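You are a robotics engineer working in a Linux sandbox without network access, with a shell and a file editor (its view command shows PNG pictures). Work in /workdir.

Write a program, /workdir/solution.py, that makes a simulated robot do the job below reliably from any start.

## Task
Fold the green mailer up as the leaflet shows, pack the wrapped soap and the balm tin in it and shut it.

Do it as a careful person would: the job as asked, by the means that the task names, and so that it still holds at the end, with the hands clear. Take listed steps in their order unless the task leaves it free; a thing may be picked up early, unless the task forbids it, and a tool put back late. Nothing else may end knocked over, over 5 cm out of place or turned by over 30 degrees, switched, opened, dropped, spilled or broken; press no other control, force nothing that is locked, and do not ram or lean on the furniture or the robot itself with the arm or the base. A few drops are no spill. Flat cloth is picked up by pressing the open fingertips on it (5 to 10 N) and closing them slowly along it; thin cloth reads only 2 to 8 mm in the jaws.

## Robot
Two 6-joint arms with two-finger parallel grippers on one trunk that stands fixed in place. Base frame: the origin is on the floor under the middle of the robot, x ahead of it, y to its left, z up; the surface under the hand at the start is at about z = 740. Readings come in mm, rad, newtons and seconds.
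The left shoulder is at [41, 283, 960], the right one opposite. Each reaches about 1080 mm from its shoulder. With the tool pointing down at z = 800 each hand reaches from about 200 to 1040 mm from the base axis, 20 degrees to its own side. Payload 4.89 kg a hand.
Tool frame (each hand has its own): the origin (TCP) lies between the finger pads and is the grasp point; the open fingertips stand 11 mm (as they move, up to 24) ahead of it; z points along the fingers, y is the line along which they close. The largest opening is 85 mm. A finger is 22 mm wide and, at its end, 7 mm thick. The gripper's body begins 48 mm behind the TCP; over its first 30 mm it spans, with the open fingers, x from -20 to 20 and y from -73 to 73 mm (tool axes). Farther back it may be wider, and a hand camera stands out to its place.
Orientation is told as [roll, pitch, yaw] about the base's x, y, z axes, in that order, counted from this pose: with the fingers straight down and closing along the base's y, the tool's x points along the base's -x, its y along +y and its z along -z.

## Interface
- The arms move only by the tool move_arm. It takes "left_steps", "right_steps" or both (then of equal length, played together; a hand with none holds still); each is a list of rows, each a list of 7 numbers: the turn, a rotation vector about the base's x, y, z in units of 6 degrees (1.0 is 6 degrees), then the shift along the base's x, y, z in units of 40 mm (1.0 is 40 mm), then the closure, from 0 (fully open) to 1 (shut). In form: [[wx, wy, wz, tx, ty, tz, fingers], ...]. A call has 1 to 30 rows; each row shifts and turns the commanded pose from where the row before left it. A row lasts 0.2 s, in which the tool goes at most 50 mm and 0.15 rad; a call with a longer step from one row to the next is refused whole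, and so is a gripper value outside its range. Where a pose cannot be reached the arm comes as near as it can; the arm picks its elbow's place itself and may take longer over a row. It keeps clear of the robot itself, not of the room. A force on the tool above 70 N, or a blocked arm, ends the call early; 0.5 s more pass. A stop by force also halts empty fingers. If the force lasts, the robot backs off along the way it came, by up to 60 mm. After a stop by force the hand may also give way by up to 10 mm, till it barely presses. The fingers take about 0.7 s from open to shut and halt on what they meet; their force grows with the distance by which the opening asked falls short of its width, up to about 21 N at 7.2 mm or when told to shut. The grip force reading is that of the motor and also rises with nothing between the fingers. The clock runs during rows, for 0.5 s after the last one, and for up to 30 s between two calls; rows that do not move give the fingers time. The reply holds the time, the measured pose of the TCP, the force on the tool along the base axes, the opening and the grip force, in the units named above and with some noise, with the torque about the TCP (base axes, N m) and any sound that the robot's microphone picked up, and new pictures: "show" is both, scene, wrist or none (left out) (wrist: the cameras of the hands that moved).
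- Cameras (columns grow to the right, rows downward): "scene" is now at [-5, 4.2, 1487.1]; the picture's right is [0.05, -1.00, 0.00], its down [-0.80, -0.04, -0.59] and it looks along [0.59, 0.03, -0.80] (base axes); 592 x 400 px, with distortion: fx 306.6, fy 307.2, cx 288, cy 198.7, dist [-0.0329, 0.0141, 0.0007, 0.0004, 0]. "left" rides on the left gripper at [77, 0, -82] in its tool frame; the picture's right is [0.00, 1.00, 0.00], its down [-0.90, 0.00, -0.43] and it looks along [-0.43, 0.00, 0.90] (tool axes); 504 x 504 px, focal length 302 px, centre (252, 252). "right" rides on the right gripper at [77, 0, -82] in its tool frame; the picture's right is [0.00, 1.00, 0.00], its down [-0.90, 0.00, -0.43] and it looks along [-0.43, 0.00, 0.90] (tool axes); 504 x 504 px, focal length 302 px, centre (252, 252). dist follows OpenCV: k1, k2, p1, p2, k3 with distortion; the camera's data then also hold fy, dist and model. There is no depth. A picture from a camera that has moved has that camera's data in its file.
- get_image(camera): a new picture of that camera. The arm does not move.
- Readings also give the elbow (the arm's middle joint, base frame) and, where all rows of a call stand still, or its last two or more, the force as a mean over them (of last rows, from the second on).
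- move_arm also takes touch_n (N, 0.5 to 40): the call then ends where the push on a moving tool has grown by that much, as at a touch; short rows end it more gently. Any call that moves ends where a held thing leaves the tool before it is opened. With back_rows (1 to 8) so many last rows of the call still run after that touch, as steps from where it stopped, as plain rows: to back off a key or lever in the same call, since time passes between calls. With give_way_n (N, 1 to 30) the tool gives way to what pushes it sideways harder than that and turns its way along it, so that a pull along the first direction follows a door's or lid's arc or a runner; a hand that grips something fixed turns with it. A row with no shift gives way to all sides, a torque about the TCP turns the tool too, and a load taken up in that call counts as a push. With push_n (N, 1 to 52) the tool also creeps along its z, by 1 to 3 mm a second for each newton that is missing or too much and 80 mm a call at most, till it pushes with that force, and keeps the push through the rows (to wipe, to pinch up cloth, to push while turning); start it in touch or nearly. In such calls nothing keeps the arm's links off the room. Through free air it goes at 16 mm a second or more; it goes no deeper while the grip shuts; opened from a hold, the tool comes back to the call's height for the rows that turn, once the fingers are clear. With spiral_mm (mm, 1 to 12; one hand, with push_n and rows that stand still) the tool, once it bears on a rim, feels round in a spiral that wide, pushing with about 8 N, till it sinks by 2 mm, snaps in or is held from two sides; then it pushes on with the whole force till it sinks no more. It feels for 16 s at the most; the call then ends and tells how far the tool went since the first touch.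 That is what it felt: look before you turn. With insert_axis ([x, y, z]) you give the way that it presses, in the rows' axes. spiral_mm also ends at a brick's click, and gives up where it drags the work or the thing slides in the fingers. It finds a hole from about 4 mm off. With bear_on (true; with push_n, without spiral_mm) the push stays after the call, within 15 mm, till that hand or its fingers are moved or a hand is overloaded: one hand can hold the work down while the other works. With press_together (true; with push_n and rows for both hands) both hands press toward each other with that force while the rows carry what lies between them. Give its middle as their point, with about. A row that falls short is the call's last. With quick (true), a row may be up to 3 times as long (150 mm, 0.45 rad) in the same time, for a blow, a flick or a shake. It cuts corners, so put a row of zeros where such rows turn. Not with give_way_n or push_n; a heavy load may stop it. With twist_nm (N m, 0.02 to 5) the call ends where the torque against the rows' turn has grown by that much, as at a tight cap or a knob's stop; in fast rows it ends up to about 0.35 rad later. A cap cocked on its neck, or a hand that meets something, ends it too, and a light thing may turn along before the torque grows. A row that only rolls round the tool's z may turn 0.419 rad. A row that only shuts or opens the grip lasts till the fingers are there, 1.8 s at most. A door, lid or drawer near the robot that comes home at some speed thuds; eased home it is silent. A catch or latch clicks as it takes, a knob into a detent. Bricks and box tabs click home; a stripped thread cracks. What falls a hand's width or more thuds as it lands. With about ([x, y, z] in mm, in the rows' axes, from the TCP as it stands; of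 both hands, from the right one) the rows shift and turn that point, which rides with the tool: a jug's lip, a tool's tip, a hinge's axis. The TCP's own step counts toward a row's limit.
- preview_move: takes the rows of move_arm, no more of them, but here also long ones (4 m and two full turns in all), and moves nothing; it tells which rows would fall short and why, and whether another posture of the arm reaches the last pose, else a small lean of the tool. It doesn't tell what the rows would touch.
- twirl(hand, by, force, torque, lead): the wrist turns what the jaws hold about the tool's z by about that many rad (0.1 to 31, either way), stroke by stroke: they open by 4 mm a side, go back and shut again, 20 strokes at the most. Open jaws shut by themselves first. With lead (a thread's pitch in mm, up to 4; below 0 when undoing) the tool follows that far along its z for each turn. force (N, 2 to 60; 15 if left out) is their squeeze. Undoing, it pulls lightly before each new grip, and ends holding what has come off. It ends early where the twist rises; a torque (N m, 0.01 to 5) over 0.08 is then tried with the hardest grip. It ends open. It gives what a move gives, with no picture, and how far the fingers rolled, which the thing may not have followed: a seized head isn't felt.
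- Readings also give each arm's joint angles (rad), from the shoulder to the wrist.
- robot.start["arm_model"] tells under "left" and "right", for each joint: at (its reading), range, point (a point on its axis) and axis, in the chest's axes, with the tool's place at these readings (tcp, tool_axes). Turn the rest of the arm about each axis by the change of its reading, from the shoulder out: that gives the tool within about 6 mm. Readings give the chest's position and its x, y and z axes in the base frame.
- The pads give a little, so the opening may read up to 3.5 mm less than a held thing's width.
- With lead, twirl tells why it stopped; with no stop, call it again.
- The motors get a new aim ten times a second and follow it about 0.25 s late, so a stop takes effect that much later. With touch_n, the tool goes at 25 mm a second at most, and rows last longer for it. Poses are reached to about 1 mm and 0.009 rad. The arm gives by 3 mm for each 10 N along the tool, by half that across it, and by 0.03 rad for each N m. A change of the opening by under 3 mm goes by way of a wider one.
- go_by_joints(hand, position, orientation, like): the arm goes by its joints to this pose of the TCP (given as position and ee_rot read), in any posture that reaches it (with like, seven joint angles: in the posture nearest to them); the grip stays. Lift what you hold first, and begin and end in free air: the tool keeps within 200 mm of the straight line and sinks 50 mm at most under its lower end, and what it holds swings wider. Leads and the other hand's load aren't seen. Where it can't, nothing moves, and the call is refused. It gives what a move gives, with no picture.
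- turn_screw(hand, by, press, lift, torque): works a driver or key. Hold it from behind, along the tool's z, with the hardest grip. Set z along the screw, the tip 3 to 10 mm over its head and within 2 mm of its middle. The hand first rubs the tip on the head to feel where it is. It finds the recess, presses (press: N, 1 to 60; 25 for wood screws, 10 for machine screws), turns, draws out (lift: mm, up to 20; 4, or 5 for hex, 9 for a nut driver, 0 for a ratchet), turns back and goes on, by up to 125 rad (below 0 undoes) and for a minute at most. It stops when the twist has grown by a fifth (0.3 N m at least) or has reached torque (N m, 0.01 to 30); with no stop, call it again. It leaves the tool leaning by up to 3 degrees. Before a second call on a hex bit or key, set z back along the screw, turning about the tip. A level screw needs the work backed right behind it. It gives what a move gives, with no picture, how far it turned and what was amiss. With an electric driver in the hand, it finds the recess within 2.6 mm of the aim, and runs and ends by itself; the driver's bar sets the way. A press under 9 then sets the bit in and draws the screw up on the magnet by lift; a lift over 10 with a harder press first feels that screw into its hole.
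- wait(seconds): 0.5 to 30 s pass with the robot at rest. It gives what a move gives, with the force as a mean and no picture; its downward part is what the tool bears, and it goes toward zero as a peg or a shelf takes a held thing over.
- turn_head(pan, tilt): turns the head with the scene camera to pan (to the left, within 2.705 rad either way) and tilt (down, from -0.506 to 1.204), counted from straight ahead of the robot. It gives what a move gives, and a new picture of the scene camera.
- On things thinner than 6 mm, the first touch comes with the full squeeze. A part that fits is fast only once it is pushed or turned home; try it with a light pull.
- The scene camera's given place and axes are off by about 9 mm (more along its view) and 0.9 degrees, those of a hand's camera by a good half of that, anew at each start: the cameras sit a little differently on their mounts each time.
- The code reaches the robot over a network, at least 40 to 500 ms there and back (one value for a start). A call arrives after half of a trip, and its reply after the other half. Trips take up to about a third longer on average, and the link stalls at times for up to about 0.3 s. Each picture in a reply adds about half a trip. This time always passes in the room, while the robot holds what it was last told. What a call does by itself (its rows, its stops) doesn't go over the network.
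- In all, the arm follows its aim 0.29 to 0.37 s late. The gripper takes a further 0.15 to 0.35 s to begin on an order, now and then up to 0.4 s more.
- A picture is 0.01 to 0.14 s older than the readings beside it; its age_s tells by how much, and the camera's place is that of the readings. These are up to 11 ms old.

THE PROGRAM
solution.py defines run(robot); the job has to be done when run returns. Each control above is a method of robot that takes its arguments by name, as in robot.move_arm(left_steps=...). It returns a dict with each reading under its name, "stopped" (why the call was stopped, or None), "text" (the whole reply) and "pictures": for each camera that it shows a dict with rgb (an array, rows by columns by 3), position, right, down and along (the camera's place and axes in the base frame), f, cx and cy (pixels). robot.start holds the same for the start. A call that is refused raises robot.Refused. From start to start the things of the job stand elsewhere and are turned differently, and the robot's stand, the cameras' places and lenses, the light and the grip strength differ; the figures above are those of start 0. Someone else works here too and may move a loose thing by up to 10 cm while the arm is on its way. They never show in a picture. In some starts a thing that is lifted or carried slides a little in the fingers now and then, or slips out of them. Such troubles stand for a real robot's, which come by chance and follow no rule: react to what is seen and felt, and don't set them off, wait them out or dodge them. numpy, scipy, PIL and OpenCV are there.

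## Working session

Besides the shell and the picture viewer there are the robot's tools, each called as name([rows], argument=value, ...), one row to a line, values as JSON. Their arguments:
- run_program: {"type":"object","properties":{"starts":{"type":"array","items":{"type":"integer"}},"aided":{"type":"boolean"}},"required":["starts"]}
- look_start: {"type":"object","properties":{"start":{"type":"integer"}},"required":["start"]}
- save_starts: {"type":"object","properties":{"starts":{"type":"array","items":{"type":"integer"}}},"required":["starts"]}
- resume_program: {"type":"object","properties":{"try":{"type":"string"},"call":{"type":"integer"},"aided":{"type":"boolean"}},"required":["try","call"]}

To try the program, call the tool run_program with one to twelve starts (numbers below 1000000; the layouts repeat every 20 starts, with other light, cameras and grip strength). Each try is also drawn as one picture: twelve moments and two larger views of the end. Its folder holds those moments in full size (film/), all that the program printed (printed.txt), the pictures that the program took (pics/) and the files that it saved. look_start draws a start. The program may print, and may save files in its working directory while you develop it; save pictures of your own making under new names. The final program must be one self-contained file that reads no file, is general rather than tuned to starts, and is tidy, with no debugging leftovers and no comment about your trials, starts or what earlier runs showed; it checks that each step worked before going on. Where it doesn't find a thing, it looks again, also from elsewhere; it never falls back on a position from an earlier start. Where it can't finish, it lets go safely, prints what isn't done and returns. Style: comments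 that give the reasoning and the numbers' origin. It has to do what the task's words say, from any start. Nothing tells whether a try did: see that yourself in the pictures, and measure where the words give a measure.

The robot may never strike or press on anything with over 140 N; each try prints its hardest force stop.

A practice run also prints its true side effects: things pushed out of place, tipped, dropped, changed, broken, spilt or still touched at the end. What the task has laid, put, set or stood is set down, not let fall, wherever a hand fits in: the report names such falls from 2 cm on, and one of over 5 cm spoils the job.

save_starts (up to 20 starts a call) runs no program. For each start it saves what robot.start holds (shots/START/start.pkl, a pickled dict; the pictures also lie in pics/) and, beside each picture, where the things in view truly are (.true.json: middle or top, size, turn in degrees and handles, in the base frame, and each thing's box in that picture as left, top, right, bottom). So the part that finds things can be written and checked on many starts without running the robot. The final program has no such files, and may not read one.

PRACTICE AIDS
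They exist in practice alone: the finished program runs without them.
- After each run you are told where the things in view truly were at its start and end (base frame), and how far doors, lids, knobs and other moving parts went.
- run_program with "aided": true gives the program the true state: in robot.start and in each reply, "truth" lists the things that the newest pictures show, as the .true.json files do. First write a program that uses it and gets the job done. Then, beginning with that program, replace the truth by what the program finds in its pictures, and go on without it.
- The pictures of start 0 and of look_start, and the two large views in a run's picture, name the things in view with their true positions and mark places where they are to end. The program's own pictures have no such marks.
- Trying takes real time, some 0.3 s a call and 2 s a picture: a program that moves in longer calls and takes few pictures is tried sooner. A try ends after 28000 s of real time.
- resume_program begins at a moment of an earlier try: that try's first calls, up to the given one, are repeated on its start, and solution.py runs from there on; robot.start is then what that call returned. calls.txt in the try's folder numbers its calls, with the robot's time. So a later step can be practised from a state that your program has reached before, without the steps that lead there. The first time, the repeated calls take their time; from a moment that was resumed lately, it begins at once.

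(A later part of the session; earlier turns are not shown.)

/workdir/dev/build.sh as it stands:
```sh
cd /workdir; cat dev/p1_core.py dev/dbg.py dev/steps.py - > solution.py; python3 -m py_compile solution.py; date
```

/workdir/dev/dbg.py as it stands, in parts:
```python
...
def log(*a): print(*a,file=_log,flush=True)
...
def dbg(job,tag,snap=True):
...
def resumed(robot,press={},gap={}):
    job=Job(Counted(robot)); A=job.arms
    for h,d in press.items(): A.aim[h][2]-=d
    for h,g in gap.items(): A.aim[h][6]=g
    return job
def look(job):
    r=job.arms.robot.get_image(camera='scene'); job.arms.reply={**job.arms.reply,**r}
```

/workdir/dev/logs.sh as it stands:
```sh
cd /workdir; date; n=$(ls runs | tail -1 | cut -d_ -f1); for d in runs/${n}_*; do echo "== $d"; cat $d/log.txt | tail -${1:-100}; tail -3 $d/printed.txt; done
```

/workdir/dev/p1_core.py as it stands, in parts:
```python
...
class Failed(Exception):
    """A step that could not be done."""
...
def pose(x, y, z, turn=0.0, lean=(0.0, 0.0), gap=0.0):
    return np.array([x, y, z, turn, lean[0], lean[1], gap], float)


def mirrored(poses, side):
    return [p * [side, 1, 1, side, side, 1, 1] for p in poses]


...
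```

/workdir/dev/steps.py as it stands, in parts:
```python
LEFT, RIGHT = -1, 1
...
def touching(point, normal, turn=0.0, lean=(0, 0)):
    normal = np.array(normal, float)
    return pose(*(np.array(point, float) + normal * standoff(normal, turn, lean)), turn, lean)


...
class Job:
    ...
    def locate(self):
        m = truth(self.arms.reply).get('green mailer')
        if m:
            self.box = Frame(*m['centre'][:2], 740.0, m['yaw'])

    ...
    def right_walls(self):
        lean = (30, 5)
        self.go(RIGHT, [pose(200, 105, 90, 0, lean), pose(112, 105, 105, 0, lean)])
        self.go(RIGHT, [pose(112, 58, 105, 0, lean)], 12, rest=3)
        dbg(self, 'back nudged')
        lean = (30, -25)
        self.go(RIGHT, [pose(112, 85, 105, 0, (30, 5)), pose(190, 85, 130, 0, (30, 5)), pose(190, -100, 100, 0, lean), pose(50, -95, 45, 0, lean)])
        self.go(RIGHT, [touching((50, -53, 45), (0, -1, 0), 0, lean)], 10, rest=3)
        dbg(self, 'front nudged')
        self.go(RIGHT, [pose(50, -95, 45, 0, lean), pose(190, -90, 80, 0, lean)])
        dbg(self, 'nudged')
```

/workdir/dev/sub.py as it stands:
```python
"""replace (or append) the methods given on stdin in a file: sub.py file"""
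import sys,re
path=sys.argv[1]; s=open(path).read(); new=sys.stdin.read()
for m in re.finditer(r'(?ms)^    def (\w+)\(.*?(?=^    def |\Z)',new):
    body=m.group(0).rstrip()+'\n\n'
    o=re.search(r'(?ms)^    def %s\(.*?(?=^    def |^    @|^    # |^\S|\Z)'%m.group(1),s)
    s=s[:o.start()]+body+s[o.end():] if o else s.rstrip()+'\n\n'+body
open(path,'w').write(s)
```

```bash
cd /workdir && sh dev/logs.sh 48
```

```text
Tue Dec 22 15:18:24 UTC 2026
== runs/015_start46
#3 t172 back nudged: Lf[-4,-3,25] Rf[0,2,-0] box[0,0,1;0,0] F=80 B=90 L=3 lfe=92 lbe=92 rbe=88 ro=38 rt=1 ri=28 rw=18
#5 t178 front nudged: Lf[-3,1,25] Rf[1,-5,0] box[0,1,1;0,0] F=91 L=1 rfe=94
#6 t180 nudged: Lf[-5,-1,25] box[0,1,1;0,0] F=88
#9 t187 r2: Lf[0,3,24] Rf[4,3,-1] box[1,9,1;8,0] B=88 rfe=98 rbe=100 ro=91 rt=13 ri=82 rw=5
  !!STOP 10 stopped in row 4 (right hand): the held thing left the tool; the commanded pose is now the measured one
#11 t190 r3: Lf[-2,0,25] Rf[5,1,4] box[0,9,1;8,0] rfe=94 rbe=94 rt=8 ri=113
#12 t192 r4: Lf[-2,1,24] Rf[6,1,5] box[0,9,1;8,0] rfe=92 rbe=93 rt=9 ri=138
#13 t194 r5: Lf[-1,0,25] Rf[3,2,6] box[0,9,1;8,0] rfe=90 rbe=90 rt=38 ri=132
#14 t196 pinched: Lf[-1,0,25] Rf[6,2,7] box[0,9,1;8,0] rt=53 ri=126 AIMr[1,-2,3,1,0,0,9]
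#15 t197 pushed: Lf[-2,0,24] Rf[7,-1,18] box[0,9,1;8,0]  AIMr[1,-2,9,1,0,-1,9]
#16 t200 opened: Lf[-1,0,25] box[0,9,1;8,0] ro=90 rt=41 ri=121
#19 t205 gripped: Lf[-1,0,25] Rf[1,2,10] box[0,0,1;0,0] ro=90 rt=53 ri=127 AIMr[-1,0,4,0,0,0,6]
#24 t212 edge: Lf[-13,-2,10] Rf[3,-1,10] box[1,0,1;0,0] rt=54 ri=126 AIMr[0,-1,4,0,0,0,6]
#25 t214 lifted: Rf[5,1,9] box[1,0,1;0,0] lt=14 li=52 AIMr[0,-2,4,0,0,0,6]
#27 t220 free: Lf[-2,2,8] Rf[2,0,9] box[1,0,1;0,0] lt=0 li=22 AIMr[0,-1,4,0,0,0,6]
#28 t224 half: Rf[2,0,10] box[0,0,1;0,0] lo=46 lt=9 li=40 AIMr[0,-1,4,0,0,0,6]
#29 t227 upright: Rf[2,0,10] box[0,0,1;0,0] lo=90 lt=10 li=41 AIMr[0,-1,4,0,0,0,6]
#30 t228 sprung: Rf[2,-1,11] box[0,0,1;0,0] lo=44 lt=1 li=23 AIMr[0,-1,4,0,0,0,6]
#33 t236 r2: Rf[1,-1,11] box[0,0,1;0,0] lo=89 lt=12 li=83 AIMr[0,-1,4,0,0,0,6]
#34 t238 r3: Lf[0,1,0] Rf[1,0,9] box[0,0,1;0,0] lt=10 li=115 AIMr[0,0,4,0,0,0,6]
#35 t240 r4: Rf[1,0,11] box[0,0,1;0,0] lfe=90 lbe=90 lt=9 li=141 AIMr[0,-1,4,0,0,0,6]
  !!STOP 36 stopped in row 4 (left hand): the held thing left the tool; the commanded pose is now the measured one
#37 t243 r5: Lf[2,2,1] Rf[-1,-4,10] box[-1,0,1;0,0] lo=90 lt=35 li=133 rt=55 AIMr[0,0,4,0,0,0,6]
#38 t245 pinched: Lf[-2,1,5] Rf[0,-3,9] box[0,0,1;0,0] lt=52 li=127 AIMl[0,0,2,0,0,0,6] AIMr[1,0,4,0,0,0,6]
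#39 t246 pushed: Lf[-1,-1,17] Rf[-1,-2,9] box[0,0,1;0,0]  AIMl[0,0,8,0,0,0,6] AIMr[1,0,4,0,0,0,6]
#40 t249 opened: Rf[-1,-2,9] box[0,1,1;0,0] lt=41 li=122 AIMr[1,0,4,0,0,0,6]
```

```bash
cd /workdir && python3 dev/sub.py dev/steps.py <<'EOF'
    def roll_over(self, side):
        def astride(inner, outer):
            span = np.subtract(inner, outer)
            x, z = np.add(inner, outer) / 2
            return pose(x, 0, z, 0, (np.degrees(np.arctan2(span[1], -span[0])), -13), np.hypot(*span))

        def go(poses, step=15, **options):
            if not self.go(side, mirrored(poses, side), step, loose=True, **options):
                raise Failed('stopped')
        go([astride((190, 94), (230, 58))], 40)
        go([astride((135, 94), (175, 58)), astride((95, 99), (135, 60)), astride((70, 97), (108, 56)), astride((55, 88), (92.5, 54))], 10)
        go([astride((52, 70), (92.5, 54)), astride((58, 50), (92.5, 46))], 6)
        dbg(self, 'r3')
        go([astride((70, 37), (92.5, 37)), astride((80, 32), (92, 32)), pose(88.2, 0, 30, 0, (0, -13), 0)], 3, rest=5)
        dbg(self, 'pinched')
        go([pose(82, 0, 30, 0, (0, -13), 45)], 2, rest=2)
        go([pose(82, 0, 85, 0, (0, -13), 45), pose(87, 0, 85, 0, (0, -13), 0)], 20, rest=3)
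        dbg(self, 'opened')
        go([touching((87, 0, 65.5), (0, 0, 1), 0, (0, -13))], 4, rest=2)
        dbg(self, 'top0')
        go([touching((87, 0, 62), (0, 0, 1), 0, (0, -13))], 3, rest=2)
        dbg(self, 'top1')
        go([touching((87, 0, 56), (0, 0, 1), 0, (0, -13))], 3, rest=2)
        dbg(self, 'top2')
        go([pose(87, 0, 85, 0, (0, -13), 0), pose(88, 0, 85, 0, (0, -13), 30)], 10, rest=2, show='wrist')
        dbg(self, 'done')
EOF
sed -i 's/pose(190, -90, 80, 0, lean)\])/pose(215, -90, 80, 0, lean)])/' dev/steps.py
sh dev/build.sh <<'EOF'
def run(robot):
    job=resumed(robot,{LEFT:9}); look(job); job.locate()
    try:
        job.roll_over(RIGHT)
    except Failed as e: log(e)
EOF
```

```text
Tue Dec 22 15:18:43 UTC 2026
```

resume_program(try="014_start46", call=64, aided=true)

```text
start 46: the program ran to its end; ended at 191 s after 11 calls; force stops 0; side effects: gift box is still touched; gift box right inner is still touched; picture: runs/016_start46/film.png
truly, at the start (base frame, mm): green mailer middle [522.0, -26.0, 741.0], turned -82.0 degrees; wrapped soap middle [431.0, 236.0, 750.0], turned -143.0 degrees; green mailer inside top [526.0, -26.0, 742.0], turned -82.0 degrees; balm tin middle [432.0, -361.0, 749.0], turned -90.0 degrees; green mailer right inner wall middle [548.0, -215.0, 741.0], turned to 0.0 degrees (shut 90.0, open 0.0); green mailer right wall top middle [544.0, -182.0, 741.0], turned to 0.0 degrees (shut 90.0, open 0.0); green mailer right outer wall middle [539.0, -148.0, 741.0], turned to -0.0 degrees (shut 90.0, open 0.0); green mailer right back ear middle [623.0, -126.0, 741.0], turned to 0.0 degrees (shut 90.0, open 0.0); green mailer right front ear middle [452.0, -150.0, 741.0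], turned to -0.0 degrees (shut 90.0, open 0.0); green mailer left inner wall middle [495.0, 163.0, 741.0], turned to 0.0 degrees (shut 90.0, open 0.0); green mailer left wall top middle [500.0, 130.0, 741.0], turned to 0.0 degrees (shut 90.0, open 0.0); green mailer left outer wall middle [505.0, 96.0, 741.0], turned to -0.0 degrees (shut 90.0, open 0.0); green mailer left back ear middle [591.0, 98.0, 741.0], turned to 0.0 degrees (shut 90.0, open 0.0); green mailer right lid wing middle [711.0, -107.0, 741.0], turned to 0.0 degrees (shut 90.0, open 0.0); green mailer left front ear middle [420.0, 74.0, 741.0], turned to -0.0 degrees (shut 90.0, open 0.0); green mailer left lid wing middle [681.0, 104.0, 741.0], turned to 0.0 degrees (shut 90.0, open 0.0)
truly, at the end (base frame, mm): green mailer middle [528.0, -25.0, 741.0], turned -80.0 degrees; wrapped soap middle [431.0, 236.0, 750.0], turned -143.0 degrees; green mailer inside top [532.0, -24.0, 742.0], turned -80.0 degrees; balm tin middle [432.0, -361.0, 749.0], turned -90.0 degrees; green mailer right inner wall middle [549.0, -142.0, 808.0], turned to 71.6 degrees (shut 90.0, open 0.0); green mailer left front ear middle [478.0, 55.0, 774.0], turned to 91.7 degrees (shut 90.0, open 0.0); green mailer left back ear middle [548.0, 68.0, 774.0], turned to 91.5 degrees (shut 90.0, open 0.0); green mailer front wall middle [469.0, -36.0, 772.0], turned to 82.1 degrees (shut 90.0, open 0.0); green mailer right front ear middle [509.0, -119.0, 774.0], turned to 87.3 degrees (shut 90.0, open 0.0); green mailer back wall middle [588.0, -14.0, 773.0], turned to 82.1 degrees (shut 90.0, open 0.0); green mailer right wall top middle [553.0, -164.0, 785.0], turned to 25.3 degrees (shut 90.0, open 0.0); green mailer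 left outer wall middle [507.0, 96.0, 741.0], turned to 0.1 degrees (shut 90.0, open 0.0); green mailer right lid wing middle [618.0, -117.0, 860.0], turned to 0.1 degrees (shut 90.0, open 0.0); green mailer right back ear middle [579.0, -107.0, 774.0], turned to 87.6 degrees (shut 90.0, open 0.0); green mailer right outer wall middle [549.0, -139.0, 762.0], turned to 40.2 degrees (shut 90.0, open 0.0); green mailer left wall top middle [501.0, 130.0, 741.0], turned to 0.9 degrees (shut 90.0, open 0.0)
truly, parts that move: green mailer right inner wall turns from 90 (shut) to 0 (open) degrees: 0 at the start, 0 to 127.1 on the way, 71.6 at the end; green mailer right wall top turns from 90 (shut) to 0 (open) degrees: 0 at the start, 0 to 52.4 on the way, 25.3 at the end; green mailer right outer wall turns from 90 (shut) to 0 (open) degrees: -0 at the start, -0 to 91.5 on the way, 40.2 at the end; green mailer right back ear turns from 90 (shut) to 0 (open) degrees: 0 at the start, 0 to 98.7 on the way, 87.6 at the end; green mailer right front ear turns from 90 (shut) to 0 (open) degrees: -0 at the start, -0 to 96.9 on the way, 87.3 at the end; green mailer left inner wall turns from 90 (shut) to 0 (open) degrees: 0 at the start, 0 to 0 on the way, 0 at the end; green mailer left wall top turns from 90 (shut) to 0 (open) degrees: 0 at the start, 0 to 0.9 on the way, 0.9 at the end; green mailer left outer wall turns from 90 (shut) to 0 (open) degrees: -0 at the start, -0 to 0.1 on the way, 0.1 at the end
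```

```bash
cd /workdir && sh dev/logs.sh 48
```

```text
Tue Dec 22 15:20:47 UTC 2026
== runs/016_start46
#4 t176 r3: Lf[-4,-2,26] Rf[0,0,2] box[0,0,1;0,0] F=80 B=82 lfe=92 rfe=94 lbe=92 rbe=90 ro=90 rt=11 ri=114
#5 t180 pinched: Lf[-3,-2,25] Rf[-3,-2,8] box[0,0,1;0,0] rfe=90 rt=52 ri=127 AIMr[-1,0,1,0,0,0,6]
#7 t184 opened: Lf[-3,-2,25] Rf[2,-2,3] box[0,0,1;0,0] F=81 rfe=87 rbe=88 ro=46 rt=26 ri=72 AIMr[-2,-3,0,0,0,0,8]
#8 t186 top0: Lf[-3,-1,25] Rf[5,-5,4] box[0,0,1;0,0] ro=38 rt=39 ri=80 AIMr[-2,-3,-1,0,1,1,9]
#9 t188 top1: Lf[-3,-1,25] Rf[2,-5,11] box[0,0,1;0,0] rt=38 ri=83 AIMr[-1,-1,3,0,0,0,5]
#10 t189 top2: Lf[-3,0,25] Rf[1,-3,24] box[0,0,1;0,0] rt=36 ri=85 AIMr[-1,-2,9,0,0,0,5]
#11 t191 done: Lf[-3,-1,25] box[0,0,1;0,0] ro=40 rt=25 ri=72
```

```bash
cd /workdir && python3 dev/sub.py dev/steps.py <<'EOF'
    def roll_over(self, side):
        def astride(inner, outer, y=0, lean=-13):
            span = np.subtract(inner, outer)
            x, z = np.add(inner, outer) / 2
            return pose(x, y, z, 0, (np.degrees(np.arctan2(span[1], -span[0])), lean), np.hypot(*span))

        def go(poses, step=15, **options):
            if not self.go(side, mirrored(poses, side), step, loose=True, **options):
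                raise Failed('stopped')
        go([astride((190, 94), (230, 58))], 40)
        go([astride((135, 94), (175, 58)), astride((95, 99), (135, 60)), astride((70, 97), (108, 56)), astride((55, 88), (92.5, 54))], 10)
        go([astride((52, 70), (92.5, 54)), astride((58, 50), (92.5, 46), 5, -22)], 6)
        dbg(self, 'r3')
        go([astride((70, 37), (92.5, 37), 10, -32), astride((82.5, 28), (92.5, 28), 15, -32)], 3, rest=3)
        dbg(self, 'pinched')
        for z in (20, 17, 14, 11, 8):
            go([astride((82.5, z), (92.5, z), 15, -32)], 3, rest=1)
            dbg(self, f'down {z}')
        go([pose(88.2, 15, 8, 0, (0, -32), 0)], 2, rest=4)
        dbg(self, 'shut')
        go([pose(88.2, 15, 8, 0, (0, -32), 20)], 2, rest=2)
        go([pose(88.2, 15, 25, 0, (0, -32), 20)], 5, rest=2, show='wrist')
        dbg(self, 'done')
EOF
sh dev/build.sh <<'EOF'
def run(robot):
    job=resumed(robot,{LEFT:9}); look(job); job.locate()
    try:
        job.roll_over(RIGHT)
    except Failed as e: log(e)
EOF
```

```text
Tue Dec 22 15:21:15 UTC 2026
```

resume_program(try="014_start46", call=64, aided=true)

```text
start 46: the program ran to its end; ended at 193 s after 13 calls; force stops 0; side effects: gift box is still touched; gift box right inner is still touched; picture: runs/017_start46/film.png
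truly, at the start (base frame, mm): green mailer middle [522.0, -26.0, 741.0], turned -82.0 degrees; wrapped soap middle [431.0, 236.0, 750.0], turned -143.0 degrees; green mailer inside top [526.0, -26.0, 742.0], turned -82.0 degrees; balm tin middle [432.0, -361.0, 749.0], turned -90.0 degrees; green mailer right inner wall middle [548.0, -215.0, 741.0], turned to 0.0 degrees (shut 90.0, open 0.0); green mailer right wall top middle [544.0, -182.0, 741.0], turned to 0.0 degrees (shut 90.0, open 0.0); green mailer right outer wall middle [539.0, -148.0, 741.0], turned to -0.0 degrees (shut 90.0, open 0.0); green mailer right back ear middle [623.0, -126.0, 741.0], turned to 0.0 degrees (shut 90.0, open 0.0); green mailer right front ear middle [452.0, -150.0, 741.0], turned to -0.0 degrees (shut 90.0, open 0.0); green mailer left inner wall middle [495.0, 163.0, 741.0], turned to 0.0 degrees (shut 90.0, open 0.0); green mailer left wall top middle [500.0, 130.0, 741.0], turned to 0.0 degrees (shut 90.0, open 0.0); green mailer left outer wall middle [505.0, 96.0, 741.0], turned to -0.0 degrees (shut 90.0, open 0.0); green mailer left back ear middle [591.0, 98.0, 741.0], turned to 0.0 degrees (shut 90.0, open 0.0); green mailer right lid wing middle [711.0, -107.0, 741.0], turned to 0.0 degrees (shut 90.0, open 0.0); green mailer left front ear middle [420.0, 74.0, 741.0], turned to -0.0 degrees (shut 90.0, open 0.0); green mailer left lid wing middle [681.0, 104.0, 741.0], turned to 0.0 degrees (shut 90.0, open 0.0)
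truly, at the end (base frame, mm): green mailer middle [528.0, -25.0, 741.0], turned -80.0 degrees; wrapped soap middle [431.0, 236.0, 750.0], turned -143.0 degrees; green mailer inside top [532.0, -25.0, 742.0], turned -80.0 degrees; balm tin middle [432.0, -361.0, 749.0], turned -90.0 degrees; green mailer right inner wall middle [543.0, -106.0, 777.0], turned to 118.3 degrees (shut 90.0, open 0.0); green mailer right outer wall middle [544.0, -115.0, 773.0], turned to 89.8 degrees (shut 90.0, open 0.0); green mailer right wall top middle [544.0, -113.0, 807.0], turned to 52.1 degrees (shut 90.0, open 0.0); green mailer right back ear middle [579.0, -106.0, 774.0], turned to 89.5 degrees (shut 90.0, open 0.0); green mailer right front ear middle [509.0, -119.0, 774.0], turned to 89.5 degrees (shut 90.0, open 0.0); green mailer left front ear middle [478.0, 55.0, 774.0], turned to 91.7 degrees (shut 90.0, open 0.0); green mailer left back ear middle [548.0, 67.0, 774.0], turned to 91.5 degrees (shut 90.0, open 0.0); green mailer front wall middle [469.0, -36.0, 772.0], turned to 82.5 degrees (shut 90.0, open 0.0); green mailer back wall middle [588.0, -15.0, 773.0], turned to 82.5 degrees (shut 90.0, open 0.0); green mailer left outer wall middle [507.0, 96.0, 741.0], turned to 0.1 degrees (shut 90.0, open 0.0); green mailer right lid wing middle [617.0, -118.0, 860.0], turned to 0.1 degrees (shut 90.0, open 0.0); green mailer left wall top middle [501.0, 130.0, 741.0], turned to 0.9 degrees (shut 90.0, open 0.0)
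truly, parts that move: green mailer right inner wall turns from 90 (shut) to 0 (open) degrees: 0 at the start, 0 to 126.7 on the way, 118.3 at the end; green mailer right wall top turns from 90 (shut) to 0 (open) degrees: 0 at the start, 0 to 63 on the way, 52.1 at the end; green mailer right outer wall turns from 90 (shut) to 0 (open) degrees: -0 at the start, -0 to 91.5 on the way, 89.8 at the end; green mailer right back ear turns from 90 (shut) to 0 (open) degrees: 0 at the start, 0 to 99 on the way, 89.5 at the end; green mailer right front ear turns from 90 (shut) to 0 (open) degrees: -0 at the start, -0 to 97.2 on the way, 89.5 at the end; green mailer left inner wall turns from 90 (shut) to 0 (open) degrees: 0 at the start, 0 to 0 on the way, 0 at the end; green mailer left wall top turns from 90 (shut) to 0 (open) degrees: 0 at the start, 0 to 0.9 on the way, 0.9 at the end; green mailer left outer wall turns from 90 (shut) to 0 (open) degrees: -0 at the start, -0 to 0.1 on the way, 0.1 at the end
```

```bash
cd /workdir && sh dev/logs.sh 48
```

```text
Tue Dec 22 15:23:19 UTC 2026
== runs/017_start46
#4 t176 r3: Lf[-3,-2,26] box[0,0,1;0,0] F=80 B=82 lfe=92 rfe=92 lbe=92 rbe=89 ro=89 rt=10 ri=116
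#5 t180 pinched: Lf[-4,-2,25] Rf[-3,-1,2] box[0,0,1;0,0] rfe=90 ro=90 rt=50 ri=127
#6 t181 down 20: Lf[-4,-3,26] Rf[-2,-1,1] box[0,0,1;0,0] F=81 rt=51
#7 t182 down 17: Lf[-4,-1,26] box[0,0,1;0,0]  AIMr[-1,-1,-3,0,0,0,-0]
#8 t183 down 14: Lf[-3,-2,25] Rf[-1,-1,4] box[0,0,1;0,0] ri=126
#9 t184 down 11: Lf[-4,-2,26] Rf[0,0,8] box[0,0,1;0,0] rt=53 ri=125
#10 t186 down 8: Lf[-2,-1,24] Rf[-3,-2,13] box[0,0,1;0,0] rt=55 ri=122
#11 t188 shut: Lf[-3,-1,25] Rf[0,-3,14] box[0,0,1;0,0] F=82 rt=59 ri=121 AIMr[-1,-1,3,0,1,0,6]
#13 t193 done: Lf[-3,-1,25] box[0,0,1;0,0] rt=52 ri=118
```

```bash
cd /workdir; ls; ls dev runs; cat dev/p1_core.py
```

```text
__pycache__
dev
pics
runs
shots
solution.py
start0
dev:
base.py
build.sh
dbg.py
last.sh
local.py
logs.sh
mock.py
mont.py
p1_core.py
rect.py
steps.py
sub.py

runs:
002_start0
003_start6
004_start6
005_start6
006_start6
007_start6
008_start6
009_start11
009_start6
009_start9
011_start26
011_start46
011_start6
012_start26
012_start46
012_start6
013_start26
013_start46
013_start6
014_start46
014_start6
015_start46
016_start46
017_start46
import re

import numpy as np
import cv2
from scipy.spatial.transform import Rotation

HANDS = {-1: 'left', 1: 'right'}
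DOWN = np.diag([-1.0, 1.0, -1.0])     # the tool's axes with the fingers straight down


class Failed(Exception):
    """A step that could not be done."""


def turned(degrees):
    return Rotation.from_euler('z', degrees, degrees=True).as_matrix()


def pose(x, y, z, turn=0.0, lean=(0.0, 0.0), gap=0.0):
    return np.array([x, y, z, turn, lean[0], lean[1], gap], float)


def mirrored(poses, side):
    return [p * [side, 1, 1, side, side, 1, 1] for p in poses]


def tool_axes(p):
    tilt = Rotation.from_rotvec([-p[5], p[4], 0.0], degrees=True).as_matrix()
    return tilt @ turned(p[3]) @ DOWN


def finger_reach(gap):
    swing = np.arcsin(gap / 114.3 - 0.1028)
    return 24.0 + 57.15 * (np.cos(swing) - 0.9947)


def tcp(p):
    return p[:3] - tool_axes(p)[:, 2] * finger_reach(p[6])


class Frame:
    def __init__(self, x, y, z, yaw):
        self.origin = np.array([x, y, z], float)
        self.yaw = (yaw + 270.0) % 360.0 - 270.0
        self.axes = turned(yaw)

    def to_base(self, points):
        return np.asarray(points, float) @ self.axes.T + self.origin

    def from_base(self, points):
        return (np.asarray(points, float) - self.origin) @ self.axes

    def pose_to_base(self, p):
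        return np.r_[self.to_base(p[:3]), p[3] + self.yaw + 90.0, self.axes[:2, :2] @ p[4:6], p[6]]

    def pose_from_base(self, p):
        return np.r_[self.from_base(p[:3]), p[3] - self.yaw - 90.0, p[4:6] @ self.axes[:2, :2], p[6]]


class Arms:
    def __init__(self, robot):
        self.robot = robot
        self.reply = robot.start
        self.aim = {side: self.measured(side) for side in HANDS}
        for p in self.aim.values():
            p[6] = 0.0 if p[6] < 3 else min(p[6], 85.0)

    def measured(self, side):
        hand = HANDS[side]
        axes = Rotation.from_euler('xyz', self.reply[hand + '_ee_rot']).as_matrix() @ DOWN
        back = -axes[:, 2]
        lean = back[:2] / max(np.hypot(*back[:2]), 1e-9) * np.degrees(np.arccos(np.clip(back[2], -1, 1)))
        rest = tool_axes(pose(0, 0, 0, 0, lean)).T @ axes
        gap = self.reply[hand + '_opening']
        tip = np.array(self.reply[hand + '_position']) - back * finger_reach(gap)
        return pose(*tip, -np.degrees(np.arctan2(rest[1, 0], rest[0, 0])), lean, gap)

    def force(self, side):
        hand = HANDS[side]
        return np.array(self.reply.get(hand + '_mean force', self.reply[hand + '_ft_force']))

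    def move(self, paths, step=40.0, rest=0, loose=False, **options):
        tracks = {side: self.track(self.aim[side], poses, step) for side, poses in paths.items()}
        count = max(map(len, tracks.values())) + rest
        for track in tracks.values():
            track += [track[-1]] * (count - len(track))
        show = options.pop('show', None)
        done = 0
        while done < count:
            before = dict(self.aim)
            rows = {HANDS[side] + '_steps': [self.row(side, p) for p in track[done:done + 30]]
                    for side, track in tracks.items()}
            shown = {'show': show} if show and done + 30 >= count else {}
            self.reply = self.robot.move_arm(**rows, **options, **shown)
            why = self.reply['stopped'] or ''
            halted = [side for side, hand in HANDS.items() if why or hand + ' hand out of reach' in self.reply['text']]
            for side in halted:
                self.aim[side] = np.r_[self.measured(side)[:6], self.aim[side][6]]
            if loose and 'left the tool' in why:
                row = re.search(r'row (\d+)', why)
                done += int(row.group(1)) if row else 30
                left = {side: tracks.get(side, [])[done:] or [tracks.get(side, [before[side]])[-1]] for side in HANDS}
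                return self.move(left, step, loose=True, show=show, **options)
            if halted:
                return False
            done += 30
        return True

    @staticmethod
    def track(start, poses, step):
        track = []
        for goal in poses:
            angle = abs(goal[3] - start[3]) + np.linalg.norm(goal[4:6] - start[4:6])
            way = max(np.linalg.norm(goal[:3] - start[:3]) / step, np.linalg.norm(tcp(goal) - tcp(start)) / 44.0)
            count = int(np.ceil(max(way, angle / 8.2, 1.0)))
            track += [start + (goal - start) * k / count for k in range(1, count + 1)]
            start = goal
        return track

    def row(self, side, goal):
        last, self.aim[side] = self.aim[side], goal
        turn = Rotation.from_matrix(tool_axes(goal) @ tool_axes(last).T).as_rotvec(degrees=True)
        return [*map(float, turn / 6.0), *map(float, (tcp(goal) - tcp(last)) / 40.0),
                float(np.clip(1.0 - goal[6] / 85.0, 0.0, 1.0))]

    def wait(self, seconds):
        self.reply = self.robot.wait(seconds=seconds)
```

```bash
cd /workdir; cat dev/steps.py; cat dev/dbg.py; cat dev/build.sh dev/logs.sh dev/last.sh
```

```text
LEFT, RIGHT = -1, 1
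CARD = 1.5
TIP = np.array([[x, y, 0] for x in (-11, 11) for y in (-7, 7)] + [[x, y, -7] for x in (-8, 8) for y in (-13.5, 13.5)], float)


def sin(degrees):
    return np.sin(np.radians(degrees))


def cos(degrees):
    return np.cos(np.radians(degrees))


def standoff(normal, turn, lean):
    axes = tool_axes(pose(0, 0, 0, turn + 90.0, lean))
    return -np.min(TIP @ axes.T @ normal)


def touching(point, normal, turn=0.0, lean=(0, 0)):
    normal = np.array(normal, float)
    return pose(*(np.array(point, float) + normal * standoff(normal, turn, lean)), turn, lean)


def raised(p, by):
    return p + pose(0, 0, by)


def ray(length, degrees):
    return length * np.array([cos(degrees), sin(degrees)])


class Job:
    def __init__(self, robot):
        self.arms = Arms(robot)
        self.locate()

    def locate(self):
        m = truth(self.arms.reply).get('green mailer')
        if m:
            self.box = Frame(*m['centre'][:2], 740.0, m['yaw'])

    def at(self, side):
        return self.box.pose_from_base(self.arms.aim[side])

    def both(self, paths, step=40.0, **options):
        return self.arms.move({side: [self.box.pose_to_base(p) for p in poses] for side, poses in paths.items()}, step, **options)

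    def go(self, side, poses, step=40.0, **options):
        return self.both({side: poses}, step, **options)

    def press_pose(self, x, y, turn, lean):
        return touching((x, y, CARD), (0, 0, 1), turn, lean)

    def hold(self, side, holder, depth=11.0):
        self.go(side, [raised(holder, 12)])
        self.go(side, [raised(holder, -depth)], 8)

    def lift_edge(self, side, crease, out, width, turn, angle=55):
        crease, out = np.array(crease, float), np.array(out, float)

        def at(reach, z):
            return pose(*(crease + out * (reach + 11.0)), z + 0.4, turn, -2.0 * out)
        self.go(side, [at(width + 7, 20)])
        self.go(side, [at(width + 7, 0), at(width + 4, -1.5), at(width - 3.5, -1.5)], 6, rest=1)
        dbg(self, 'edge')
        self.go(side, [at((width - 3.5) * cos(a), (width - 2) * sin(a) - 1.0) for a in range(5, angle + 1, 10)], 14)
        dbg(self, 'lifted')
        self.go(side, [at(*ray(width + 8, angle - 6)), at(width + 8, width * sin(angle - 15))])

    def raise_long_walls(self, over=146):
        holder = self.press_pose(0, 25, -90, (-25, 0))
        self.both({LEFT: [raised(holder, 30)], RIGHT: [pose(30, -137, 40)]})
        self.hold(LEFT, holder)
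        self.lift_edge(RIGHT, (30, -56), (0, -1), 63, 0)
        self.go(RIGHT, [pose(170, -130, 60), pose(170, 290, 60), pose(20, 306, 40)])
        self.locate()
        self.lift_edge(RIGHT, (20, 229.5), (0, 1), 59, 0, 65)
        holder = self.press_pose(-140, 0, -90, (-30, 0))
        self.go(LEFT, [raised(self.at(LEFT), 25), raised(holder, 15)])
        self.hold(LEFT, holder)
        self.locate()

    def fold_back(self, over):
        x = -20.0

        def jaws(point, gap, lean=0.0):
            y, z = point - ray(gap / 2, -lean)
            return pose(x, y, z, 90, (0, lean), gap)

        def on_flap(wall, lid=6):
            flap = max(88, wall * 0.75 + 52)
            return jaws((56, 0.75) + ray(64.2, wall) + ray(109.3, wall + lid) + ray(35, flap), 0, min(0, 90 - flap))

        def on_face(wall, along, lean=10):
            y, z = (56, 0.75) + ray(along, wall)
            normal = np.r_[0, ray(1, wall - 90)]
            return touching((x, y, z) + 0.75 * normal, normal, 90, (0, lean))
        self.go(RIGHT, [jaws((290, 55), 50)], rest=1)
        self.go(RIGHT, [jaws((289, 13), 50)] + [jaws((229.5, -20) + ray(59, a), 50) for a in (35, 48, 60, 70)] + [jaws((234.5, 36), 50)], 10)
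        dbg(self, 'behind')
        self.go(RIGHT, [on_flap(0, 0)], 5, rest=3)
        dbg(self, 'pinched')
        self.go(RIGHT, [on_flap(a) for a in np.linspace(0, 108, 10)], 30, rest=5)
        dbg(self, 'pulled')
        self.go(RIGHT, [on_flap(a) for a in (96, 84, 72, 60)], 30)
        self.go(RIGHT, [self.at(RIGHT) + pose(0, 0, 0, gap=50)], rest=2)
        dbg(self, 'released')
        self.go(RIGHT, [self.at(RIGHT) + pose(0, 0, 45), pose(x, 210, 235, 90), pose(x, 230, 125, 90)])
        self.go(RIGHT, [pose(x, 150, 135, 90, (0, 5)), on_face(90, 150), on_face(105, 150), on_face(120, 145), on_face(130, 110), on_face(136, 55)], 25)
        dbg(self, 'slid')
        self.go(RIGHT, [on_face(over + 2, 52)], 4)
        self.arms.wait(3)
        dbg(self, 'back over')
        self.go(RIGHT, [pose(x, 40, 62, 90, (0, 15)), pose(20, 120, 70, 90, (10, 15)), pose(220, 190, 90, 60, (10, 0))], 30)
        dbg(self, 'back free')
        self.go(RIGHT, [pose(240, -130, 80), pose(30, -140, 40, 0, (0, -30))])

    def fold_front(self, over):
        x = -32.0

        def on_wall(a):
            normal = np.array([0, -sin(a), -cos(a)])
            return touching((x, -56 - 50 * cos(a), 0.75 + 50 * sin(a)) + 0.75 * normal, normal, 0, (0, -30))
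        lean = (0, -30)
        self.go(RIGHT, [pose(x, -136, 9, 0, lean)])
        self.go(RIGHT, [pose(x, -118, 9, 0, lean), pose(x, -92, 32, 0, lean), pose(x, -66, 42, 0, lean), on_wall(115), on_wall(135), on_wall(over + 2)], 12)
        self.arms.wait(3)
        dbg(self, 'front over')
        self.go(RIGHT, [on_wall(115), pose(x, -75, 50, 0, lean), pose(40, -120, 90, 0, (0, -20))], 30)
        dbg(self, 'front free')

    def inside_hold(self, side):
        holder = mirrored([self.press_pose(40, 0, 90, (18, -4))], side)[0]
        self.go(side, [holder + pose(25 * side, -12, 90)])
        self.hold(side, holder)

    def let_go(self, side):
        self.go(side, [self.at(side) + pose(25 * side, -12, 100)])

    def fold_ears(self, side, over=160):
        for end in (1, -1):
            def on_ear(a, lean, z=12, r=38):
                normal = (sin(a), end * cos(a), 0)
                return touching((88.4 + r * cos(a) + 0.75 * sin(a), end * (56 - r * sin(a) + 0.75 * cos(a)), z), normal, 0, lean)
            late = (25, -20 if end > 0 else 0)
            self.go(side, mirrored([pose(170, end * 90, 40, 0, (45, 0)), pose(128, end * 92, 20, 0, (45, 0))], side))
            self.go(side, mirrored([on_ear(0, (45, 0), 18), on_ear(30, (45, 0), 15), on_ear(60, (45, -10)), on_ear(90, (40, -20)), on_ear(115, late), on_ear(140, late), on_ear(over, late)], side), 15, rest=12)
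            dbg(self, 'ear over')
            self.go(side, mirrored([on_ear(140, late), on_ear(115, late), on_ear(85, late), pose(170, end * 15, 30, 0, (45, -5))], side), 30)
            dbg(self, 'ear free')

    def all_ears(self, over=160):
        self.both({LEFT: [raised(self.at(LEFT), 30), pose(-200, 0, 60, 0, (-45, 0))]})
        self.inside_hold(RIGHT)
        self.locate()
        self.fold_ears(LEFT, over)
        self.go(LEFT, [pose(-170, -20, 110, -30, (-25, -7))])
        self.let_go(RIGHT)
        self.go(RIGHT, [pose(200, -20, 90, 0, (45, 0))])
        self.inside_hold(LEFT)
        self.locate()
        self.fold_ears(RIGHT, over)

    def raise_side(self, side):
        self.go(side, mirrored([pose(240, 0, 50, 90)], side))
        self.lift_edge(side, (159.7 * side, 0), (side, 0), 62.0, 90 * side, 65)

        def on_inner(outer, fold, lean, r=36):
            x, z = (90.7, 0.75) + ray(69, outer) + ray(r, outer + fold)
            nx, nz = ray(1, outer + fold - 90)
            return touching((x + 0.75 * nx, 0, z + 0.75 * nz), (nx, 0, nz), 0, (lean, -outer / 12))
        self.go(side, mirrored([pose(245, 0, 35, 0, (35, 0)), pose(232, 0, 7, 0, (45, 0))], side))
        dbg(self, 'free')
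        self.go(side, mirrored([pose(205, 0, 12, 0, (45, 0)), on_inner(0, 52, 45), on_inner(15, 55, 45), on_inner(30, 55, 45), on_inner(45, 55, 40)], side), 12)
        dbg(self, 'half')
        self.go(side, mirrored([on_inner(60, 58, 35), on_inner(72, 62, 30), on_inner(82, 68, 25)], side), 12, rest=5)
        dbg(self, 'upright')
        self.go(side, mirrored([on_inner(60, 45, 35), pose(185, 0, 75, 0, (40, -5))], side), 30)
        dbg(self, 'sprung')

    def roll_over(self, side):
        def astride(inner, outer, y=0, lean=-13):
            span = np.subtract(inner, outer)
            x, z = np.add(inner, outer) / 2
            return pose(x, y, z, 0, (np.degrees(np.arctan2(span[1], -span[0])), lean), np.hypot(*span))

        def go(poses, step=15, **options):
            if not self.go(side, mirrored(poses, side), step, loose=True, **options):
                raise Failed('stopped')
        go([astride((190, 94), (230, 58))], 40)
        go([astride((135, 94), (175, 58)), astride((95, 99), (135, 60)), astride((70, 97), (108, 56)), astride((55, 88), (92.5, 54))], 10)
        go([astride((52, 70), (92.5, 54)), astride((58, 50), (92.5, 46), 5, -22)], 6)
        dbg(self, 'r3')
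        go([astride((70, 37), (92.5, 37), 10, -32), astride((82.5, 28), (92.5, 28), 15, -32)], 3, rest=3)
        dbg(self, 'pinched')
        for z in (20, 17, 14, 11, 8):
            go([astride((82.5, z), (92.5, z), 15, -32)], 3, rest=1)
            dbg(self, f'down {z}')
        go([pose(88.2, 15, 8, 0, (0, -32), 0)], 2, rest=4)
        dbg(self, 'shut')
        go([pose(88.2, 15, 8, 0, (0, -32), 20)], 2, rest=2)
        go([pose(88.2, 15, 25, 0, (0, -32), 20)], 5, rest=2, show='wrist')
        dbg(self, 'done')

    def grip_wall(self, side):
        self.locate()
        self.go(side, mirrored([pose(88.2, 0, 35, 0, (0, -13), 30)], side), 10)
        self.go(side, mirrored([pose(88.2, 0, 35, 0, (0, -13), 0)], side), rest=3)
        self.go(side, mirrored([pose(88.2, 0, 30, 0, (0, -13), 0)], side), 3)
        dbg(self, 'gripped')

    def right_walls(self):
        lean = (30, 5)
        self.go(RIGHT, [pose(200, 105, 90, 0, lean), pose(112, 105, 105, 0, lean)])
        self.go(RIGHT, [pose(112, 58, 105, 0, lean)], 12, rest=3)
        dbg(self, 'back nudged')
        lean = (30, -25)
        self.go(RIGHT, [pose(112, 85, 105, 0, (30, 5)), pose(190, 85, 130, 0, (30, 5)), pose(190, -100, 100, 0, lean), pose(50, -95, 45, 0, lean)])
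        self.go(RIGHT, [touching((50, -53, 45), (0, -1, 0), 0, lean)], 10, rest=3)
        dbg(self, 'front nudged')
        self.go(RIGHT, [pose(50, -95, 45, 0, lean), pose(215, -90, 80, 0, lean)])
        dbg(self, 'nudged')


# ---- debugging aids
np.set_printoptions(suppress=True, precision=1, linewidth=200)
SHORT={'front wall':'F','back wall':'B','lid':'L','tuck flap':'T','left front ear':'lfe','right front ear':'rfe','left back ear':'lbe','right back ear':'rbe',
 'left outer wall':'lo','left wall top':'lt','left inner wall':'li','right outer wall':'ro','right wall top':'rt','right inner wall':'ri','left lid wing':'lw','right lid wing':'rw'}
_log=open('log.txt','w')
def log(*a): print(*a,file=_log,flush=True)
def truth(r): return {SHORT.get(t['name'][13:],t['name']):t for t in r.get('truth') or []}
class Counted:
    def __init__(s,robot): s.r=robot; s.n=0; s.seen={}; s.sounds=[]
    def __getattr__(s,k):
        if k.startswith('__') or k=='r': raise AttributeError(k)
        v=getattr(s.r,k)
        if k not in ('move_arm','wait','get_image','turn_head','go_by_joints','preview_move'): return v
        def call(**kw):
            r=v(**kw); s.n+=1
            if r.get('stopped') and 'as much as was asked' not in r['stopped']: log('  !!STOP',s.n,r['stopped'][:150])
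            for l in r['text'].split('\n'):
                if not l.startswith(('left_','right_','left j','right j','chest','head','clock','stopped','taken')) and l.strip(): log('  ##',s.n,l[:160])
            return r
        return call
def dbg(job,tag,snap=True):
    A=job.arms; r=A.reply; c=A.robot; T=truth(r); m=T.get('green mailer'); f=job.box
    ii=lambda v:','.join('%.0f'%x for x in v).replace('-0,','0,')
    ch={k:T[k]['now'] for k in SHORT.values() if k in T and abs(T[k]['now']-c.seen.get(k,0))>0.9}; c.seen.update(ch)
    s=f"#{c.n} t{r['clock']:.0f} {tag}: "+' '.join(f"{HANDS[h][0].upper()}f[{ii(A.force(h)@f.axes)}]" for h in HANDS if np.linalg.norm(A.force(h))>1.2)
    if m: s+=f" box[{ii(f.from_base(m['centre']))};{(m['yaw']-f.yaw+180)%360-180:.0f},{m['tilt']}]"
    s+=' '+' '.join(f'{k}={v:.0f}' for k,v in ch.items())
    for h in HANDS:
        e=(A.measured(h)-A.aim[h])
        if (np.linalg.norm(A.force(h))<2 and np.abs(e[:6]).max()>2.5) or abs(e[6])>2.5: s+=f' AIM{HANDS[h][0]}[{ii(e)}]'
    if type(c.r).__name__=='Mock':
        M=c.r; s+='  | '+' '.join(f'{k}:{v:.0f}' for k,v in M.touch.items())+' '+' '.join(f'!{k}:{v:.0f}' for k,v in sorted(M.near.items(),key=lambda x:x[1])[:3]); M.touch={}; M.near={}
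        if snap: M.snap(tag,eye=getattr(M,'eye',(-260,-300,260)))
    log(s)
def variant(robot): return {304.8:0,260.4:1,313.5:2,269.8:3,266.0:4,232.9:5}[round(robot.start['pictures']['scene']['f'],1)]
def resumed(robot,press={},gap={}):
    job=Job(Counted(robot)); A=job.arms
    for h,d in press.items(): A.aim[h][2]-=d
    for h,g in gap.items(): A.aim[h][6]=g
    return job
def look(job):
    r=job.arms.robot.get_image(camera='scene'); job.arms.reply={**job.arms.reply,**r}
cd /workdir; cat dev/p1_core.py dev/dbg.py dev/steps.py - > solution.py; python3 -m py_compile solution.py; date
cd /workdir; date; n=$(ls runs | tail -1 | cut -d_ -f1); for d in runs/${n}_*; do echo "== $d"; cat $d/log.txt | tail -${1:-100}; tail -3 $d/printed.txt; done
ls -d /workdir/runs/* | tail -1
```

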